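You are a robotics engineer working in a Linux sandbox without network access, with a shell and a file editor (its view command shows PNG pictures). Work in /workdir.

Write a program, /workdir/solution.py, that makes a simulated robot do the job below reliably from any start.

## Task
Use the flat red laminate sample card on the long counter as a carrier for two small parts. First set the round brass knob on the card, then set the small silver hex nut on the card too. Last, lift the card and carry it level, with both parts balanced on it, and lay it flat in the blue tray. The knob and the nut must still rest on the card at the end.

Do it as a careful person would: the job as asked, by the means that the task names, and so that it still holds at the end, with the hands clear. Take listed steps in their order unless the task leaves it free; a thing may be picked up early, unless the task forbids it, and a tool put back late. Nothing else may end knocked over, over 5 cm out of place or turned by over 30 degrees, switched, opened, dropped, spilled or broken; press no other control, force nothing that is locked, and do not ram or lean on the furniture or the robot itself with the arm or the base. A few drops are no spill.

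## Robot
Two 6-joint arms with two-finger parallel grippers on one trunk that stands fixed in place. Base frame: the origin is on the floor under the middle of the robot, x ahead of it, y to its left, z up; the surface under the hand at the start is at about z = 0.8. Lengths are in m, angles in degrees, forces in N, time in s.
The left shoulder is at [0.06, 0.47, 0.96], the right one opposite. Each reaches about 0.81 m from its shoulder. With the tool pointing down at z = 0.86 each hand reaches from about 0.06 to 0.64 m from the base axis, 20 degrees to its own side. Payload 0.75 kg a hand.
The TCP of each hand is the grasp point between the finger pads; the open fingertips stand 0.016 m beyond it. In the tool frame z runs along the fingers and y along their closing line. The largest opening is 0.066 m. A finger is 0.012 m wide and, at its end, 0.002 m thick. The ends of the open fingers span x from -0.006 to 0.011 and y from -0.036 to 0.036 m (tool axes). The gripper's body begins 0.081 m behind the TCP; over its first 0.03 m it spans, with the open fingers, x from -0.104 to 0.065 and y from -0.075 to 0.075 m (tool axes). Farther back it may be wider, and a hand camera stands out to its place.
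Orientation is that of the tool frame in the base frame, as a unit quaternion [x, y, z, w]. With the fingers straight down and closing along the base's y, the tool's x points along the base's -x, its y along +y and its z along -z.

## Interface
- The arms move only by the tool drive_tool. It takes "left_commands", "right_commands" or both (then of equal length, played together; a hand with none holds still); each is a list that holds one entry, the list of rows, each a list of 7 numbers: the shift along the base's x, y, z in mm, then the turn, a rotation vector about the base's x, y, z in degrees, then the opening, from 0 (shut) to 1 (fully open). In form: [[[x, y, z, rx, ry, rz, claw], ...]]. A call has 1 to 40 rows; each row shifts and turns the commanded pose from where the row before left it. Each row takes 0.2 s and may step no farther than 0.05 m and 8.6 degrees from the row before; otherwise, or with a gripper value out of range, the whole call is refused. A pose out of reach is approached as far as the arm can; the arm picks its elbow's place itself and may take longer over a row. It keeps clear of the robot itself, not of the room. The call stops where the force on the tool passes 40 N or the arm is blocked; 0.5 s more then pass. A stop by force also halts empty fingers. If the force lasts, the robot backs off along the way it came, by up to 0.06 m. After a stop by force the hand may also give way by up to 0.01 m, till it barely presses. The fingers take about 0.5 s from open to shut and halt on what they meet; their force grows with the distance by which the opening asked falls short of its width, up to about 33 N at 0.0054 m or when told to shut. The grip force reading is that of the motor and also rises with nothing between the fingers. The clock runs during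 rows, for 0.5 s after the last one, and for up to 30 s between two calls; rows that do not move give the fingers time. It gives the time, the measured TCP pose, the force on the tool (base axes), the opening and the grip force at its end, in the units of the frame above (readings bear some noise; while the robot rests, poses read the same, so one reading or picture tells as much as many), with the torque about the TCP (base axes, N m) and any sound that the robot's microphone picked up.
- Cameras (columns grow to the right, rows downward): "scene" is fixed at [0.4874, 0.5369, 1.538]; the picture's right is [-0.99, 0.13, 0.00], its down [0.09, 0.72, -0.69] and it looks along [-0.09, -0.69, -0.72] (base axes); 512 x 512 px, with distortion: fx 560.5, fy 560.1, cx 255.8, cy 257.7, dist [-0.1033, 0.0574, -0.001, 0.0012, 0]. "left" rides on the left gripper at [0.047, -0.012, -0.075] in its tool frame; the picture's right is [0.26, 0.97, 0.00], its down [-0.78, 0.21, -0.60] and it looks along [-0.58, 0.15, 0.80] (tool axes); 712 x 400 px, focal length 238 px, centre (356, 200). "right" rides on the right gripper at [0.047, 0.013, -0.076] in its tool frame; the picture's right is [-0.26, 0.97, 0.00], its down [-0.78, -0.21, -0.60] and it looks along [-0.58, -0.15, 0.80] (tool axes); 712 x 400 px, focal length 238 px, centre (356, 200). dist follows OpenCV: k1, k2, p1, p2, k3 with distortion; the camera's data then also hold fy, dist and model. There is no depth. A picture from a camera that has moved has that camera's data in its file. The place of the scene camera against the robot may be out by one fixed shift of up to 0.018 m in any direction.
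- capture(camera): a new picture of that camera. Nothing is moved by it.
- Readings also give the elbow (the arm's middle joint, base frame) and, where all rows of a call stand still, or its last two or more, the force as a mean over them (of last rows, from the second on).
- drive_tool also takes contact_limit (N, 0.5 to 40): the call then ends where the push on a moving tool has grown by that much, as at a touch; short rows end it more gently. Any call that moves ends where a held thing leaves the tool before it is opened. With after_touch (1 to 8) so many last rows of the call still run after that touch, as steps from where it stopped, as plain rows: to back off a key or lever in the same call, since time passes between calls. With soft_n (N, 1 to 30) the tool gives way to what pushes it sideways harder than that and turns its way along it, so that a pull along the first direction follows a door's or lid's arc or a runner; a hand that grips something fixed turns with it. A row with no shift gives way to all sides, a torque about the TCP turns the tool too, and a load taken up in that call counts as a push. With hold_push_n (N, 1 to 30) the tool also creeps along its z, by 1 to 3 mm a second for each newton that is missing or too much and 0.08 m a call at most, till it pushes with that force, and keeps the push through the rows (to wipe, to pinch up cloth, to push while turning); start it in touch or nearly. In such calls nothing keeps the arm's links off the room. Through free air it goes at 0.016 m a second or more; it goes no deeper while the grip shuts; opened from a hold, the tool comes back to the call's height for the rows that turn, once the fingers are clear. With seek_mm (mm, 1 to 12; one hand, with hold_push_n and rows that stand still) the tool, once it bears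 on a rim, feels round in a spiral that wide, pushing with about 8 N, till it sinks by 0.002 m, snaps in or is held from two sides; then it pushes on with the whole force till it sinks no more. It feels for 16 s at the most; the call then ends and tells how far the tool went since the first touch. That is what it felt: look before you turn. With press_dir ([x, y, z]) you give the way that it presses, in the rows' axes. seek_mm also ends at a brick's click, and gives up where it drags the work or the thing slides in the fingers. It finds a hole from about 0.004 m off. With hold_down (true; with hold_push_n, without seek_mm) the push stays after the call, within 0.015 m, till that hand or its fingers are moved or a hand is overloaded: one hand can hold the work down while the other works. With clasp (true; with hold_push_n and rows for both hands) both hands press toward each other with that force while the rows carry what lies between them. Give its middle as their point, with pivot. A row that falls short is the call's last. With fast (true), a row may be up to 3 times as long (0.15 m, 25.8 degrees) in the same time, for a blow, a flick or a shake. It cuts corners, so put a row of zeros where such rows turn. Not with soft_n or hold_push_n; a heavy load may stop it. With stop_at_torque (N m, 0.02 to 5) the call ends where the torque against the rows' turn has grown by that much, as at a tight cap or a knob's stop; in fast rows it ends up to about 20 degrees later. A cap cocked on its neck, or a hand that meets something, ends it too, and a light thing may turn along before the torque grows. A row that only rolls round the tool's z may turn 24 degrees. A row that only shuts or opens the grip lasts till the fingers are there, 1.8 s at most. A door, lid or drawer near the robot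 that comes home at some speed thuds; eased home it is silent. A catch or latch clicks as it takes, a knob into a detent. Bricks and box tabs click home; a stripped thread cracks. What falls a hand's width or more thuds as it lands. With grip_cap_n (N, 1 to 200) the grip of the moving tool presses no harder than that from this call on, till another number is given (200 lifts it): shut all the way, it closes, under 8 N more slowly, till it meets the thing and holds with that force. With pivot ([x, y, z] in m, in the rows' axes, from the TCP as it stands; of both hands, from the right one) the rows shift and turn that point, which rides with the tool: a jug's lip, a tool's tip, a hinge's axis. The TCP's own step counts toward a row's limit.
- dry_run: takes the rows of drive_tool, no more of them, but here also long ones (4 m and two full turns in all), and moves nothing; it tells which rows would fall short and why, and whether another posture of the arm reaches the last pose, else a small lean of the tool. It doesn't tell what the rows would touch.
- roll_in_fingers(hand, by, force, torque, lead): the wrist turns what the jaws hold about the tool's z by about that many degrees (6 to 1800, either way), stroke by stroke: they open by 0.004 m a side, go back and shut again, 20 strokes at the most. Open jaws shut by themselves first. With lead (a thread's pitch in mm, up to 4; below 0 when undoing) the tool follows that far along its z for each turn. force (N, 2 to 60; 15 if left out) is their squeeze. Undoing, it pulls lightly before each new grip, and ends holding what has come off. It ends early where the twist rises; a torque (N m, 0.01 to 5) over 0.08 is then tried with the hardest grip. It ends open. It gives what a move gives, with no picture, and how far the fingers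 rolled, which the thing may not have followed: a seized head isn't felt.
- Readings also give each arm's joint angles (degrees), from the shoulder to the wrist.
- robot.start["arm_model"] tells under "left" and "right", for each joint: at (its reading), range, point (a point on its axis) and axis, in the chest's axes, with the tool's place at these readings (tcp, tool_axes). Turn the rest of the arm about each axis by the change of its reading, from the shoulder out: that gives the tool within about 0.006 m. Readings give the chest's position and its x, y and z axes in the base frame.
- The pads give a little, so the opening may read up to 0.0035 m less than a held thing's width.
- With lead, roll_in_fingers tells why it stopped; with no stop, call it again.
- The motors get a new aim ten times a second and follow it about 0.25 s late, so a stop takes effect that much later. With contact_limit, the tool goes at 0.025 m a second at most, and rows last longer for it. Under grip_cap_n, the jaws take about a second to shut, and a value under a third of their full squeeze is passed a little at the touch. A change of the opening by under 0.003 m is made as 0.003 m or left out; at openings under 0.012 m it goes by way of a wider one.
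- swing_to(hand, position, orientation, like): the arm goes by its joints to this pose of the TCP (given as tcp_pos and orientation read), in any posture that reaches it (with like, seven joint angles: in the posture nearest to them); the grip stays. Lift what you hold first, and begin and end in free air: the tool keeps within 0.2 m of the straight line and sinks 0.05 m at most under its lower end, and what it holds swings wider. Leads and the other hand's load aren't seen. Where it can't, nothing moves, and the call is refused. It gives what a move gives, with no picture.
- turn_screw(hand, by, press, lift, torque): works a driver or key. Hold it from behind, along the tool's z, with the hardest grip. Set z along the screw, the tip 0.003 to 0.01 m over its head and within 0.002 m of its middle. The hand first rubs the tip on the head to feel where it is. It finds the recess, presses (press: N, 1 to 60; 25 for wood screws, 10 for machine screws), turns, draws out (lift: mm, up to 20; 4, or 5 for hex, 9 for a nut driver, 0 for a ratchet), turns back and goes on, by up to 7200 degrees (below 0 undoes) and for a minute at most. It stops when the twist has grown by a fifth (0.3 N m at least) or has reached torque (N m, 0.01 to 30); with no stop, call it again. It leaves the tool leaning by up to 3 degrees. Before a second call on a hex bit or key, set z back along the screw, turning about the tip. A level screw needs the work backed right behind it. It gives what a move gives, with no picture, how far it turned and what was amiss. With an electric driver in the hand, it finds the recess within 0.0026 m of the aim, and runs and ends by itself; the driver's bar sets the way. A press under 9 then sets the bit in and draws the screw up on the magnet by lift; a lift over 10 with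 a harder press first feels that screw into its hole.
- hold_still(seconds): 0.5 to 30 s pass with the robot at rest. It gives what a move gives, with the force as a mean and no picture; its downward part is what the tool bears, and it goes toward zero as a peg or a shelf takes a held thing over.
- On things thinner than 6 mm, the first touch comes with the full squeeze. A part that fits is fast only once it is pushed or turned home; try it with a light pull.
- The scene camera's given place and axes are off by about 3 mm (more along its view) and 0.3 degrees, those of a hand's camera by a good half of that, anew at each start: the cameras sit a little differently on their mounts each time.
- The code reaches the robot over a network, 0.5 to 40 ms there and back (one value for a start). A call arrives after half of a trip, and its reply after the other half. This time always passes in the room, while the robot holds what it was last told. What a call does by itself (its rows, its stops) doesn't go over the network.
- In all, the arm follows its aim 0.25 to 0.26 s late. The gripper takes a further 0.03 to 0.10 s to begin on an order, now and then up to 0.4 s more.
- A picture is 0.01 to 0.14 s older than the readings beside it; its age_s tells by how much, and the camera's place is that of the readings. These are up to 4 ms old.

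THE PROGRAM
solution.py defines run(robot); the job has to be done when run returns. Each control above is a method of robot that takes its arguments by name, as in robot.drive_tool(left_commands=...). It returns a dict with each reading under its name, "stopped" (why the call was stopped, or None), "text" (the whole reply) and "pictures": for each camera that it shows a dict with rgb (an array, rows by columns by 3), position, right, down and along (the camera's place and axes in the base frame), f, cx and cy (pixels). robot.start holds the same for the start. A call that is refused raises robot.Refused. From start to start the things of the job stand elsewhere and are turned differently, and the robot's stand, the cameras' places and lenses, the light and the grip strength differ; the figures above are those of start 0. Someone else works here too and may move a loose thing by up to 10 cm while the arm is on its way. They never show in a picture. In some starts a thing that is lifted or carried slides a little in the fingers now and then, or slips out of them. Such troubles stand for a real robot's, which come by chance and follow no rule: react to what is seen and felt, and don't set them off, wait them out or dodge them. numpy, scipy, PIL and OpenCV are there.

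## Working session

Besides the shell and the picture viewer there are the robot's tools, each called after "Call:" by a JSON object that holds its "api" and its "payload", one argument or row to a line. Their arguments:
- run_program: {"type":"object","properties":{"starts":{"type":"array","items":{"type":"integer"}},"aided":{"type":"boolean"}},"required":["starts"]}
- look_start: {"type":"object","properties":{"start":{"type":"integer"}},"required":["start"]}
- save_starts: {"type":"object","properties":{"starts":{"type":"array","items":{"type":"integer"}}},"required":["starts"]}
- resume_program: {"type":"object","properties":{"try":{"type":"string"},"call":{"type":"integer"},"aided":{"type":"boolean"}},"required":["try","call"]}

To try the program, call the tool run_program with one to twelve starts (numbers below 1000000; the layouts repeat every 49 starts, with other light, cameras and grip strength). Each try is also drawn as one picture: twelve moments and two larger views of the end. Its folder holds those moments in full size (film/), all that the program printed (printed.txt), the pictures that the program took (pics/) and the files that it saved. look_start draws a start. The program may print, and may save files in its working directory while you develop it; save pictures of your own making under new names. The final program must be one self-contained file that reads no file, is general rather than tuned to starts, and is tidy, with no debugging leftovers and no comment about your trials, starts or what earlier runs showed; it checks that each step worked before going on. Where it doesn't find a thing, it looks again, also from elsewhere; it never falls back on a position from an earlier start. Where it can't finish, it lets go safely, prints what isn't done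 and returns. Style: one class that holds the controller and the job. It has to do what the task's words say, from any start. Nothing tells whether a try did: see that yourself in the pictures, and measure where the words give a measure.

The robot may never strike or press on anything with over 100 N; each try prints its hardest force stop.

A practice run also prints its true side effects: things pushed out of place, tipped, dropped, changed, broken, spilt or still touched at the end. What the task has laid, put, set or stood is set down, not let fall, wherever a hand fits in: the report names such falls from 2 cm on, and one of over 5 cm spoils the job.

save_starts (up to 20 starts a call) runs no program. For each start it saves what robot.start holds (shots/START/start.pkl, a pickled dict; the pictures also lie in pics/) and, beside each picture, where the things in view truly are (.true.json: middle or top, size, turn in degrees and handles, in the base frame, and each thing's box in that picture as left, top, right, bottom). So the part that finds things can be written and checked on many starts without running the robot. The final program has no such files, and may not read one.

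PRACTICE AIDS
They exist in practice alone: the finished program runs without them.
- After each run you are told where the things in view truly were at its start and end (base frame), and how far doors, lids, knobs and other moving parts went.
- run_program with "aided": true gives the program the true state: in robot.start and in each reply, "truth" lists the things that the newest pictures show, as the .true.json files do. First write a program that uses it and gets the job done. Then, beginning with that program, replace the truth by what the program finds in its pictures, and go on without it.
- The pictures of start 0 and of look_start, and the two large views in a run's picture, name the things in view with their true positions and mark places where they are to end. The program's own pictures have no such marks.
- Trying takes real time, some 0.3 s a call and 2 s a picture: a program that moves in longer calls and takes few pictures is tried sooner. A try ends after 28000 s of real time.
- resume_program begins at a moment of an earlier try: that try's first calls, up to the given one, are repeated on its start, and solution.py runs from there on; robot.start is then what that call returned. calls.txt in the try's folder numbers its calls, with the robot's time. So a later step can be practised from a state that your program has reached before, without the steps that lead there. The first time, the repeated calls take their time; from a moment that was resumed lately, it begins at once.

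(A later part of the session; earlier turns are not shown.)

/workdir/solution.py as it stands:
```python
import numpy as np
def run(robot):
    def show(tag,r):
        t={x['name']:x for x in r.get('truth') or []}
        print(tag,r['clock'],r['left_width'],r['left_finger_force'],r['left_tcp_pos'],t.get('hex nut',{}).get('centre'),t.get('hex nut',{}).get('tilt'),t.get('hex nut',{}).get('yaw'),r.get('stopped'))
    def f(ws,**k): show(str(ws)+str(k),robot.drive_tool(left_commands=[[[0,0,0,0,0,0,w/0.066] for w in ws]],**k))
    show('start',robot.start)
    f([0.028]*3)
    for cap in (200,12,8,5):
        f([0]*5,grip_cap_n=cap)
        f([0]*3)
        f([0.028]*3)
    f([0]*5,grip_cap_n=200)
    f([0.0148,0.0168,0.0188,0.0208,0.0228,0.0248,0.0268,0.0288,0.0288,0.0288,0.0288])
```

```bash
cd /workdir && sed -n 290,745p sol.py
```

```text
        self.move(arm, pose + 0.016 * UP, 0.008)
        self.move(arm, pose + 0.009 * UP, 0.004)
        behind = 0
        for height in np.arange(0.006, -0.025, -0.003):
            self.move(arm, pose + height * UP, 0.004, free=False)
            reached = self.hand_pose(arm)[2] - pose[2]
            if behind > 0.003 and reached - height > 0.006:
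                self.follow(arm, [arm.joints])
                arm.goal[2] = pose[2] + reached
                return reached
            behind = reached - height
        raise RuntimeError("nothing bears the hand where the surface should be")

    # ---------------------------------------------------------------- pictures

    @staticmethod
    def camera_model(picture):
        axes = np.transpose([picture["right"], picture["down"], picture["along"]])
        dist = picture.get("dist", np.zeros(5))
        return Record(position=np.array(picture["position"]),
                      axes=Rotation.from_matrix(axes).as_matrix(),
                      focal=np.array([picture["f"], picture.get("fy", picture["f"])]),
                      centre=np.array([picture["cx"], picture["cy"]]),
                      radial=[dist[4], dist[1], dist[0], 1])

    @staticmethod
    def project(view, points):
        local = (points - view.position) @ view.axes
        flat = local[..., :2] / np.maximum(local[..., 2:], 1e-3)
        radius = np.minimum((flat ** 2).sum(-1, keepdims=True), 1)
        return flat * np.polyval(view.radial, radius) * view.focal + view.centre

    @staticmethod
    def sample(image, pixels):
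        """The image's values at these pixels; zero outside it."""
        return cv2.remap(np.float32(image), np.float32(pixels), None, cv2.INTER_LINEAR)

    @staticmethod
    def chroma(rgb):
        """Redness, yellowness and brightness, as logarithms that shade does not change."""
        level = np.log(cv2.GaussianBlur(np.float32(rgb), (0, 0), 0.8) + 4)
        return np.dstack([level[..., 0] - level[..., 1], level[..., 1] - level[..., 2],
                          level[..., 1]])

    @staticmethod
    def plane(xs, ys, height):
        return np.stack(np.meshgrid(xs, ys, height), -1)[:, :, 0]

    def counter_colour(self, picture):
        """The commonest warm colour where the counter is; all others are judged against it."""
        grid = self.plane(np.linspace(0.35, 0.75, 40), np.linspace(-0.4, 0.4, 60), COUNTER)
        seen = self.sample(self.chroma(picture["rgb"]),
                           self.project(self.camera_model(picture), grid)).reshape(-1, 3)
        seen = seen[(seen[:, 2] > 3.9) & (np.abs(seen[:, 0] - seen[:, 1]) < 0.3), :2]
        seen = seen[seen.sum(1) > np.percentile(seen.sum(1), 90) - 0.15]
        return np.r_[np.median(seen, 0), 0]

    def look(self, camera):
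        picture = self.robot.capture(camera=camera)["pictures"][camera]
        view = self.camera_model(picture)
        view.rgb, view.arm = np.float32(picture["rgb"]), self.arms.get(camera)
        red, yellow, view.level = np.moveaxis(self.chroma(view.rgb) - self.colours[camera], -1, 0)
        view.warmth = red + yellow
        view.masks = {
            "counter": (view.warmth > -0.2) & (np.abs(red - yellow) < 0.13) & (view.level > 3.7),
            "card": (red - yellow > 0.19) & (red > 0) & (view.level > 3),
            "knob": (yellow > 0.3) & (yellow - red > 0.2),
            "tray": view.warmth < -0.5,
            "sander": (np.abs(red - yellow - 0.21) < 0.13) & (view.warmth > -0.25)}
        if view.arm:
            arm = view.arm
            turn = view.axes @ arm.lens_axes.T
            view.joints = self.inverse(arm, view.position - turn @ arm.lens_position, turn,
                                       arm.joints)
            if arm.lens_shift is None:
                arm.lens_shift = self.lens_shift(view)
            self.aim(view, arm.zeros)
        else:
            view.position[:2] += self.scene_shift
        return view

    def aim(self, view, zeros):
        """Puts a hand's camera where it is if the joints' zeros are these."""
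        arm = view.arm
        position, turn, _ = self.forward(arm, view.joints + zeros)
        view.position = position + turn @ (arm.lens_position + arm.lens_shift)
        view.axes = turn @ arm.lens_axes

    @staticmethod
    def solve(misfit, state, prior, information, tolerance):
        """Robust least squares with a prior. Returns the state, its information and the misfits."""
        for _ in range(4):
            errors = misfit(state)
            slopes = np.transpose([misfit(state + 1e-5 * unit) - errors
                                   for unit in np.eye(len(state))]) / 1e-5
            weights = 1 / (1 + (errors / tolerance) ** 2) ** 2
            weights *= min(1, 16 / max(weights.sum(), 1)) / (0.5 * tolerance) ** 2
            total = information + slopes.T @ (slopes * weights[:, None])
            state = state - np.linalg.solve(
                total, slopes.T @ (weights * errors) + information @ (state - prior))
        return state, total, misfit(state)

    def lens_shift(self, view):
        """How the camera sits on its mount, from where it sees the outline of the fingers."""
        arm = view.arm
        lens = Record(**{**vars(view), "position": arm.lens_position, "axes": arm.lens_axes})
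        finger = FINGER + [0, self.reading[arm.hand + "_width"] / 2, 0]
        points = np.array([np.linspace(*(finger[i:i + 2] * [1, side, 1]), 18)[3:-3]
                           for side in (-1, 1) for i in (0, 2, 3)])
        shift = np.zeros(3)
        for reach in (12, 6, 3):
            pixels = self.project(lens, points - shift)
            along = pixels[:, -1:] - pixels[:, :1]
            normals = along[..., ::-1] * [1, -1] / np.linalg.norm(along, axis=-1, keepdims=True)
            steps = np.arange(-reach, reach + 0.1, 0.25)
            lines = pixels[:, :, None] + steps[:, None] * normals[:, :, None]
            levels = self.sample(view.level, lines.reshape(-1, len(steps), 2))
            contrast = np.abs(levels[:, 4:] - levels[:, :-4])
            found = pixels + steps[2 + contrast.argmax(1)].reshape(6, -1, 1) * normals
            clear = contrast.max(1) > 0.15

            def misfit(state):
                return ((self.project(lens, points - state) - found) * normals).sum(-1).ravel()[clear]

            shift = self.solve(misfit, shift, np.zeros(3), np.eye(3) / 0.002 ** 2, reach / 3)[0]
        return shift

    # ---------------------------------------------------------------- finding things

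    @staticmethod
    def footprint(name):
        shape = SHAPES[name]
        if shape.corners == 4:
            return np.array([[1, 1], [-1, 1], [-1, -1], [1, -1]]) * shape.half
        angles = np.arange(shape.corners) * 2 * np.pi / shape.corners
        return np.c_[np.cos(angles), np.sin(angles)] * shape.half

    @staticmethod
    def turned(points, angle):
        x, y, cos, sin = points[..., 0], points[..., 1], np.cos(angle), np.sin(angle)
        return np.stack([cos * x - sin * y, sin * x + cos * y], -1)

    def local(self, thing, points):
        return self.turned(points - thing.xy, -thing.yaw)

    def inset(self, thing, points):
        """How far these places lie inside the thing's footprint; negative outside it."""
        shape, local = SHAPES[thing.name], self.local(thing, points)
        if shape.corners == 4:
            return (shape.half - np.abs(local)).min(-1)
        return shape.half[0] - np.linalg.norm(local, axis=-1)

    def support(self, name, xy):
        """The height of what a thing lies on at this place."""
        card, tray = self.things.get("card"), self.things.get("tray")
        if name in PARTS and card and self.inset(card, xy) > 0:
            return card.base + SHAPES["card"].height
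        if name in PARTS + ("card",) and tray and self.inset(tray, xy) > 0:
            return COUNTER + TRAY_FLOOR
        return COUNTER

    @staticmethod
    def evidence(view, name):
        """1 where the picture shows the thing's colour, -1 where it shows a surface under it."""
        under = ["counter"] + ["tray"] * (name != "tray") + ["card"] * (name in PARTS)
        bare = np.any([view.masks[surface] for surface in under], 0)
        return np.where(view.masks.get(name, False), 1.0, -1.0 * bare)

    def outline(self, thing, place):
        """Points of the thing's visible body when it lies at place, which is x, y and yaw."""
        flat = self.turned(self.footprint(thing.name), place[2])
        return np.vstack([np.c_[place[:2] + scale * flat, np.full(len(flat), thing.base + height)]
                          for scale, height in SHAPES[thing.name].layers])

    def silhouette_scores(self, view, guess, grid):
        """For each yaw, how well the thing's colour fills its silhouette and ends around it."""
        shape = SHAPES[guess.name]
        evidence = self.sample(self.evidence(view, guess.name), self.project(view, grid))
        margin = 0.4 * min(shape.half) / shape.cell
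        for yaw in shape.turns:
            rays = self.outline(guess, np.r_[guess.xy, yaw]) - view.position
            shadow = view.position + rays * (grid[0, 0, 2] - view.position[2]) / rays[:, 2:]
            corners = (shadow[:, :2] - guess.xy) / shape.cell
            size = int(np.abs(corners).max() + margin + 2)
            outside = np.ones((2 * size + 1, 2 * size + 1), np.uint8)
            cv2.fillConvexPoly(outside, cv2.convexHull(np.int32(16 * (corners + size))), 0, shift=4)
            gap = cv2.distanceTransform(outside, cv2.DIST_L2, 3)
            inside, band = gap == 0, (gap > 0.2 * margin) & (gap < margin)
            kernel = inside / inside.sum() - band / band.sum()
            yield yaw, cv2.filter2D(evidence, -1, kernel, borderType=cv2.BORDER_CONSTANT)

    def ring_scores(self, view, grid):
        """How much each place looks like a dark hole in an even, grey ring on a bare surface."""
        layers = np.dstack([np.log(view.rgb[..., 1] + 4), view.warmth, -self.evidence(view, "nut")])
        top = cv2.GaussianBlur(self.sample(layers, self.project(view, grid)), (0, 0), 0.9)
        compass = self.turned(np.array([1, 0]), np.arange(8) * np.pi / 4) / SHAPES["nut"].cell
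        ring, band = (np.array([np.roll(top, np.int32(np.round(radius * way)), (0, 1))
                                for way in compass]) for radius in (0.0059, 0.014))
        level, warmth, _ = np.moveaxis(ring.mean(0), -1, 0)
        around = np.median(band[..., :2], 0)
        score = (np.minimum((ring[..., 0].min(0) - top[..., 0]) / 0.7, 1)
                 + np.minimum(np.abs(around[..., 1] - warmth) / 0.24, 0.5) + band[..., 2].mean(0)
                 - 3 * np.maximum(ring[..., 0].std(0) - 0.1, 0)
                 - 2 * np.maximum(around[..., 0] - level - 0.7, 0)
                 - 2 * np.maximum(np.abs(warmth + 0.2) - 0.25, 0))
        yield 0, cv2.GaussianBlur(score, (0, 0), 0.5) - 1.3

    def hexagon_yaw(self, view, nut):
        """Where the nut's corners point, from how its colour ends around its top."""
        angles = np.arange(72) * 5 * DEG
        spokes = np.linspace(0.006, 0.011, 11)[:, None, None] * np.c_[np.cos(angles), np.sin(angles)]
        points = np.dstack([nut.xy + spokes, np.full((11, 72), nut.base + SHAPES["nut"].height)])
        colours = self.sample(view.rgb, self.project(view, points))
        unlike = np.linalg.norm(colours - np.median(colours[0], 0), axis=-1)
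        reach = -(unlike / (unlike[-3:].mean(0) + 5)).clip(0, 1).sum(0)
        return np.angle(reach @ np.exp(6j * angles)) / 6

    def search(self, view, name, centre, radius, pull):
        """The best match for the thing in a top view; pull favours places near the centre."""
        shape = SHAPES[name]
        thing = Record(name=name, xy=centre, base=self.support(name, centre) if pull else COUNTER,
                       score=-np.inf)
        ticks = np.arange(-radius, radius, shape.cell)
        grid = self.plane(centre[0] + ticks, centre[1] + ticks,
                          thing.base + np.mean(shape.layers, 0)[1])
        bias = (-pull * np.minimum(np.linalg.norm(grid[..., :2] - centre, axis=-1), 0.1)
                - 2 * (np.abs(grid[..., 0] - 0.53) > 0.29))
        for mirage in self.mirages:
            if mirage.name == name and not view.arm:
                bias -= 0.4 * (np.linalg.norm(grid[..., :2] - mirage.xy, axis=-1) < 0.025)
        for yaw, score in (self.ring_scores(view, grid) if name == "nut"
                           else self.silhouette_scores(view, Record(**vars(thing)), grid)):
            peak = np.unravel_index((score + bias).argmax(), score.shape)
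            if score[peak] + bias[peak] > thing.score:
                thing.xy, thing.yaw, thing.score = grid[peak][:2], yaw, score[peak] + bias[peak]
        thing.base = self.support(name, thing.xy)
        return thing

    def edges(self, view, thing, place, reach):
        """Looks for the thing's edge across its expected silhouette. Returns, for each edge
        found, the mix of outline points that it belongs to, its pixel and its normal."""
        pixels = self.project(view, self.outline(thing, place))
        hull = cv2.convexHull(np.float32(pixels), returnPoints=False).ravel()
        sides = pixels[np.roll(hull, -1)] - pixels[hull]
        lengths = np.linalg.norm(sides, axis=1)
        along = np.interp(np.linspace(0, lengths.sum(), EDGE_SAMPLES, endpoint=False),
                          np.r_[0, np.cumsum(lengths)], np.arange(len(hull) + 1))
        side, share, unit = along.astype(int), along[:, None] % 1, np.eye(len(pixels))
        mix = unit[hull[side]] * (1 - share) + unit[np.roll(hull, -1)[side]] * share
        normals = (sides[:, ::-1] * [1, -1] / lengths[:, None])[side]
        steps = np.linspace(-reach, reach, 25)
        lines = (mix @ pixels)[:, None] + steps[:, None] * normals[:, None]
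        colour = self.sample(view.rgb, lines)
        if thing.name != "nut":
            colour /= colour.sum(-1, keepdims=True) + 12
        inner, outer = colour[:, :3].mean(1), colour[:, -3:].mean(1)
        contrast = np.linalg.norm(inner - outer, axis=1) + 1e-6
        if thing.name == "nut":
            valid = 2 * np.linalg.norm(inner - np.median(inner, 0), axis=1) + 8 < contrast
        else:
            kind = self.sample(self.evidence(view, thing.name), lines)
            valid = (kind[:, :3].mean(1) > 0.6) & (kind[:, -3:].mean(1) < -0.6)
        cover = np.einsum("psc,pc->ps", colour - outer[:, None], inner - outer) / contrast[:, None] ** 2
        offsets = (cover.clip(-0.2, 1.2) - 0.5).sum(1) * (steps[1] - steps[0])
        return mix[valid], (mix @ pixels + offsets[:, None] * normals)[valid], normals[valid]

    def refine(self, view, thing):
        """Fits the thing's silhouette and returns whether it fits. A hand's camera sees from it
        how high and how level it truly is, so that arm's joint zeros are fitted along."""
        arm = view.arm
        if thing.name == "nut":
            thing.yaw = self.hexagon_yaw(view, thing)
        prior = np.r_[thing.xy, thing.yaw, 0, arm.zeros if arm else []]
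        information = np.diag(1 / np.array([0.03, 0.03, 0.3, 0.35]) ** 2)
        if arm:
            information = block_diag(information, np.linalg.inv(arm.spread))
        size = min(SHAPES[thing.name].half) * view.focal[0] / np.linalg.norm(
            view.position - np.r_[thing.xy, thing.base])
        state, thing.cover = prior, 0
        for share in (0.25, 0.2, 0.1, 0, 0):
            reach = max(share * size, min(4, 0.25 * size), 2)
            mix, found, normals = self.edges(view, thing, state[:3], reach)
            if len(mix) < 12:
                break

            def misfit(trial):
                if arm:
                    self.aim(view, trial[4:])
                expected = mix @ self.project(view, self.outline(thing, trial[:3]))
                return ((expected - found) * normals).sum(1) + trial[3]

            tolerance = max(SHAPES[thing.name].tolerance, share * size / 2)
            state, total, errors = self.solve(misfit, state, prior, information, tolerance)
            thing.cover = np.sum(np.abs(errors) < tolerance) / EDGE_SAMPLES
        fits = thing.cover > 0.2
        if fits:
            thing.xy, thing.yaw = state[:2], state[2]
            if arm:
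                arm.zeros, arm.spread = state[4:], np.linalg.inv(total)[4:, 4:]
        if arm:
            self.aim(view, arm.zeros)
        return fits

    def find(self, view, name):
        """Looks for the thing in a view, near its known place or else anywhere, and notes it."""
        known = self.things.get(name)
        if known:
            thing = self.search(view, name, known.xy, 0.14 + 1.5 * SHAPES[name].half[0], 1)
        else:
            thing = self.search(view, name, np.array([0.5, -0.1]), 0.52, 0)
        if thing.score < 0.6 or (view.arm or name not in PARTS) and not self.refine(view, thing):
            return None
        self.things[name] = thing
        return thing

    # ---------------------------------------------------------------- looking around

    def survey(self):
        """Finds all things anew: with the scene camera, then with the hands for any it misses."""
        for arm in self.arms.values():
            self.park(arm)
        view = self.look("scene")
        self.things = {name: thing for name, thing in self.things.items() if name not in JOB}
        missing = [name for name in JOB if not self.find(view, name)]
        for hand, x, y in SWEEP:
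            if missing:
                arm = self.arms[hand]
                self.travel(arm, self.facing(arm, np.array([x, y])), 0.17)
                view = self.look(hand)
                missing = [name for name in missing if not self.find(view, name)]
        if missing:
            raise RuntimeError(f"the {missing[0]} is nowhere to be seen")

    def find_sander(self):
        """Looks down on the left arm's part of the counter for the sander's high disc."""
        arm, middle = self.arms["left"], np.array([0.46, 0.34])
        self.travel(arm, self.facing(arm, middle), 0.3)
        sander = self.search(self.look("left"), "sander", middle, 0.3, 0)
        if sander.score > 0.6:
            self.things["sander"] = sander
        self.park(arm)

    def facing(self, arm, xy):
        """A comfortable pose from which to look at a place on the counter."""
        away = xy - arm.shoulder[:2]
        tilt = np.interp(np.linalg.norm(away), [0.45, 0.7], [0, 35 * DEG])
        return np.r_[xy, COUNTER, np.arctan2(away[1], away[0]), tilt]

    def align_scene(self):
        """Shifts the scene camera so that it sees the tray where the nearer hand sees it."""
        arm = self.nearest_arm(self.things["tray"].xy)
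        pose = self.facing(arm, self.things["tray"].xy)
        pose[:2] -= self.turned(np.array([0.04, 0]), pose[3])
        self.travel(arm, pose, WIDE_LOOK)
        near = self.find(self.look(arm.hand), "tray")
        self.park(arm)
        far = self.find(self.look("scene"), "tray")
        if near and far and np.linalg.norm(near.xy - far.xy) < 0.08:
            self.scene_shift += near.xy - far.xy
            for name in JOB:
                self.things[name].xy = self.things[name].xy + self.scene_shift

    def nearest_arm(self, xy):
        return min(self.arms.values(), key=lambda arm: np.linalg.norm(arm.shoulder[:2] - xy))

    def spot(self, arm, name):
        """Measures the thing with the hand's camera; returns the view and how far it had moved."""
        before, view = self.things[name].xy, self.look(arm.hand)
        if not self.find(view, name):
            self.mirages.append(self.things[name])
            raise RuntimeError(f"the {name} is not where it was")
        return view, np.linalg.norm(self.things[name].xy - before)

    def inspect(self, arm, heading, tilt):
        """Looks at the whole card: where it is, which end is plain and what rests on it."""
        for _ in range(3):
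            card = self.things["card"]
            self.travel(arm, np.r_[card.xy, card.base, heading, tilt], FAR_LOOK)
            view, moved = self.spot(arm, "card")
            if moved < 0.02:
                break
        card = self.things["card"]
        top = self.plane(np.linspace(-0.04, 0.04, 20), np.linspace(-0.025, 0.025, 12), 0)
        top = np.dstack([card.xy + self.turned(top, card.yaw), top[..., 2] + card.base + 0.006])
        red = self.sample(view.masks["card"], self.project(view, top)).mean(0)
        self.plain_end = card.yaw + (np.pi if red[:10].sum() > red[10:].sum() else 0)
        for name in PARTS:
            expected = self.inset(card, self.things[name].xy) > 0
            part = self.search(view, name, card.xy, 0.07, 0.1)
            if part.score > 0.6 and self.refine(view, part):
                self.things[name] = part
            elif expected:
                raise RuntimeError(f"the {name} is not to be seen on the card")

    # ---------------------------------------------------------------- planning

    def on_card(self, name):
        """Whether the part rests wholly on the card."""
        return self.inset(self.things["card"], self.things[name].xy) > SHAPES[name].half[0] - 0.002

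    def in_tray(self):
        card = self.things["card"]
        corners = card.xy + self.turned(self.footprint("card"), card.yaw)
        return self.inset(self.things["tray"], corners).min() > 0

    def load(self, name):
        """The parts that ride on this thing."""
        return [part for part in PARTS if name == "card" and self.on_card(part)]

    def grips(self, name):
        """Rows of x, y, z and cost: where the pads may go. The card is taken under the centre
        of mass of all that it bears; an empty one also by its ends, to gain reach."""
        thing, load = self.things[name], self.load(name)
        moment = sum(WEIGHTS[part] * self.local(thing, self.things[part].xy)[0] for part in load)
        middle = moment / sum(WEIGHTS[part] for part in load + [name])
        offsets = (0, -0.028, 0.028) if name == "card" and not load else (0,)
        return np.array([[*thing.xy + self.turned(np.array([middle + offset, 0]), thing.yaw),
                          thing.base + SHAPES[name].grip_height, 60 * abs(offset)]
                         for offset in offsets])

    def destinations(self, name, stage=None):
        """Rows of x, y, z and cost: the places where the thing is to be set down."""
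        card, tray = self.things["card"], self.things["tray"]
        if stage:
            return np.array([[*stage.xy, stage.base, 0]])
        if name == "card":
            return np.array([[*tray.xy + self.turned(np.array([along, 0]), tray.yaw),
                              COUNTER + TRAY_FLOOR, 20 * abs(along)]
                             for along in (0, -0.025, 0.025, -0.045, 0.045)])
        axis = self.turned(np.array([1, 0]), card.yaw)
        other = PARTS[name == "knob"]
        if self.on_card(other):
            side = -np.sign(axis @ (self.things[other].xy - card.xy))
        else:
            side = np.sign(np.cos(card.yaw - self.plain_end)) * (-1 if name == "knob" else 1)
        height = card.base + SHAPES["card"].height + SHAPES[name].grip_height
        return np.array([[*card.xy + side * SLOTS[name] * axis, height, 0]])

    def hand_points(self, poses, opening):
        """Points on the outside of the hand, for each of these poses."""
        finger = FINGER_BACK + [0, opening / 2, 0]
        position, turn = self.tool_frame(poses)
        hand = np.vstack([finger, finger * [1, -1, 1], BODY])
        return position[:, None] + hand @ turn.transpose(0, 2, 1)

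    def room(self, points, ignored, extra=0):
        """How far each set of points keeps from the things: 1 is enough, 0 is touching."""
        room = np.full(points.shape[:-1], np.inf)
        for name, thing in self.things.items():
            if name not in ignored:
                inset = self.inset(thing, points[..., :2])
                beside = np.abs(inset - 0.003) - 0.003 if name == "tray" else -inset
                above = points[..., 2] - thing.base - SHAPES[name].height
                room = np.minimum(room, np.maximum(beside / (SHAPES[name].margin + extra),
                                                   above / HEADROOM))
        return room.min(-1)
```

```bash
cd /workdir && cat sol.py dev.py > solution.py && python3 -c "import solution"
```

```text
(no output)
```

Call:
{"api": "run_program", "payload": {
  "starts": [0,19,10],
  "aided": true
}}

```text
start 0: the program ran to its end; ended at 193 s after 142 calls; force stops 0; side effects: none; picture: runs/012_start0/film.png
truly, at the start (base frame, m): cabinet knob middle [0.406, 0.182, 0.813], turned -100.0 degrees; laminate sample middle [0.421, -0.024, 0.803], turned 12.0 degrees; hex nut middle [0.626, 0.072, 0.803], turned -150.0 degrees; parts tray middle [0.625, -0.299, 0.82], turned 95.0 degrees; disc sander switch middle [0.426, 0.38, 0.871], slid to -0.0 (shut 0.0, open 0.012); disc sander middle [0.423, 0.386, 0.856], turned -58.0 degrees; masonry bit middle [0.72, 0.049, 0.805], turned -82.0 degrees
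truly, at the end (base frame, m): cabinet knob middle [0.627, -0.3, 0.823], turned -174.0 degrees; laminate sample middle [0.61, -0.304, 0.807], turned 18.0 degrees; hex nut middle [0.583, -0.314, 0.813], turned -102.0 degrees; parts tray middle [0.627, -0.299, 0.82], turned 95.0 degrees; disc sander switch middle [0.426, 0.38, 0.871], slid to -0.0 (shut 0.0, open 0.012); disc sander middle [0.423, 0.386, 0.856], turned -58.0 degrees
truly, parts that move: disc sander switch slides from 0 (shut) to 12 (open) mm: -0 at the start, -0 to -0 on the way, -0 at the end
T knob ;    STOP 28 stopped in row 7 (left hand): the held thing left the tool; the commanded pose is now the 
T nut ; T card ; Done: the card lies in the tray with the knob and the nut on it.

start 19: the program ran to its end; ended at 652 s after 384 calls; force stops 0; side effects: knob tipped; nut tipped; nut doesn't lie flat; picture: runs/012_start19/film.png
truly, at the start (base frame, m): cabinet knob middle [0.438, 0.123, 0.813], turned 36.0 degrees; laminate sample middle [0.306, -0.147, 0.803], turned 154.0 degrees; hex nut middle [0.505, -0.075, 0.803], turned -37.0 degrees; parts tray middle [0.397, -0.376, 0.82], turned -125.0 degrees; disc sander switch middle [0.376, 0.33, 0.871], slid to -0.0 (shut 0.0, open 0.012); disc sander middle [0.373, 0.336, 0.856], turned -58.0 degrees; masonry bit middle [0.67, -0.001, 0.805], turned -82.0 degrees
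truly, at the end (base frame, m): cabinet knob middle [0.285, -0.242, 0.814], turned 44.0 degrees; laminate sample middle [0.351, -0.258, 0.828], turned 166.0 degrees; hex nut middle [0.309, -0.252, 0.808], turned -111.0 degrees; parts tray middle [0.398, -0.377, 0.82], turned -125.0 degrees; disc sander switch middle [0.376, 0.33, 0.871], slid to -0.0 (shut 0.0, open 0.012); disc sander middle [0.373, 0.336, 0.856], turned -58.0 degrees
truly, parts that move: disc sander switch slides from 0 (shut) to 12 (open) mm: -0 at the start, -0 to -0 on the way, -0 at the end
T knob ; Looking again: the fingers missed the knob.
T knob ; T nut ; T card ;    STOP 127 stopped in row 1 (right hand): the held thing left the tool; the commanded pose is now the
Looking again: the card slipped out of the fingers.
T card ; T knob ; T card ;    STOP 185 stopped in row 5 (right hand): the held thing left the tool; the commanded pose is now the
Looking again: the card slipped out of the fingers.
Looking again: the nut is nowhere to be seen.
Looking again: the nut is nowhere to be seen.
Looking again: the nut is nowhere to be seen.
Looking again: the nut is nowhere to be seen.
Looking again: the nut is nowhere to be seen.
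Looking again: the nut is nowhere to be seen.
Looking again: the nut is nowhere to be seen.
Looking again: the nut is nowhere to be seen.
Looking again: the nut is nowhere to be seen.
Looking again: the nut is nowhere to be seen.
Looking again: the nut is nowhere to be seen.
Looking again: the nut is nowhere to be seen.
Looking again: the nut is nowhere to be seen.
Not done: the knob is not seen resting on the card.
Not done: the nut is not seen resting on the card.
Not done: the loaded card is not seen lying in the tray.

start 10: the program ran to its end; ended at 181 s after 132 calls; force stops 0; side effects: none; picture: runs/012_start10/film.png
truly, at the start (base frame, m): cabinet knob middle [0.347, 0.023, 0.813], turned 54.0 degrees; laminate sample middle [0.334, -0.079, 0.803], turned 28.0 degrees; hex nut middle [0.546, 0.003, 0.803], turned -76.0 degrees; parts tray middle [0.514, -0.244, 0.82], turned 74.0 degrees; masonry bit middle [0.67, 0.099, 0.805], turned -82.0 degrees; disc sander middle [0.373, 0.436, 0.856], turned -58.0 degrees
truly, at the end (base frame, m): cabinet knob middle [0.529, -0.242, 0.823], turned 58.0 degrees; laminate sample middle [0.511, -0.254, 0.807], turned 33.0 degrees; hex nut middle [0.485, -0.267, 0.813], turned -20.0 degrees; parts tray middle [0.515, -0.244, 0.82], turned 74.0 degrees; disc sander switch middle [0.376, 0.43, 0.871], slid to -0.0 (shut 0.0, open 0.012); disc sander middle [0.373, 0.436, 0.856], turned -58.0 degrees
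truly, parts that move: disc sander switch slides from 0 (shut) to 12 (open) mm: -0 at the start, -0 to -0 on the way, -0 at the end
T knob ; T nut ; Looking again: the nut is not where it was.
T nut ; T card ; Done: the card lies in the tray with the knob and the nut on it.
```

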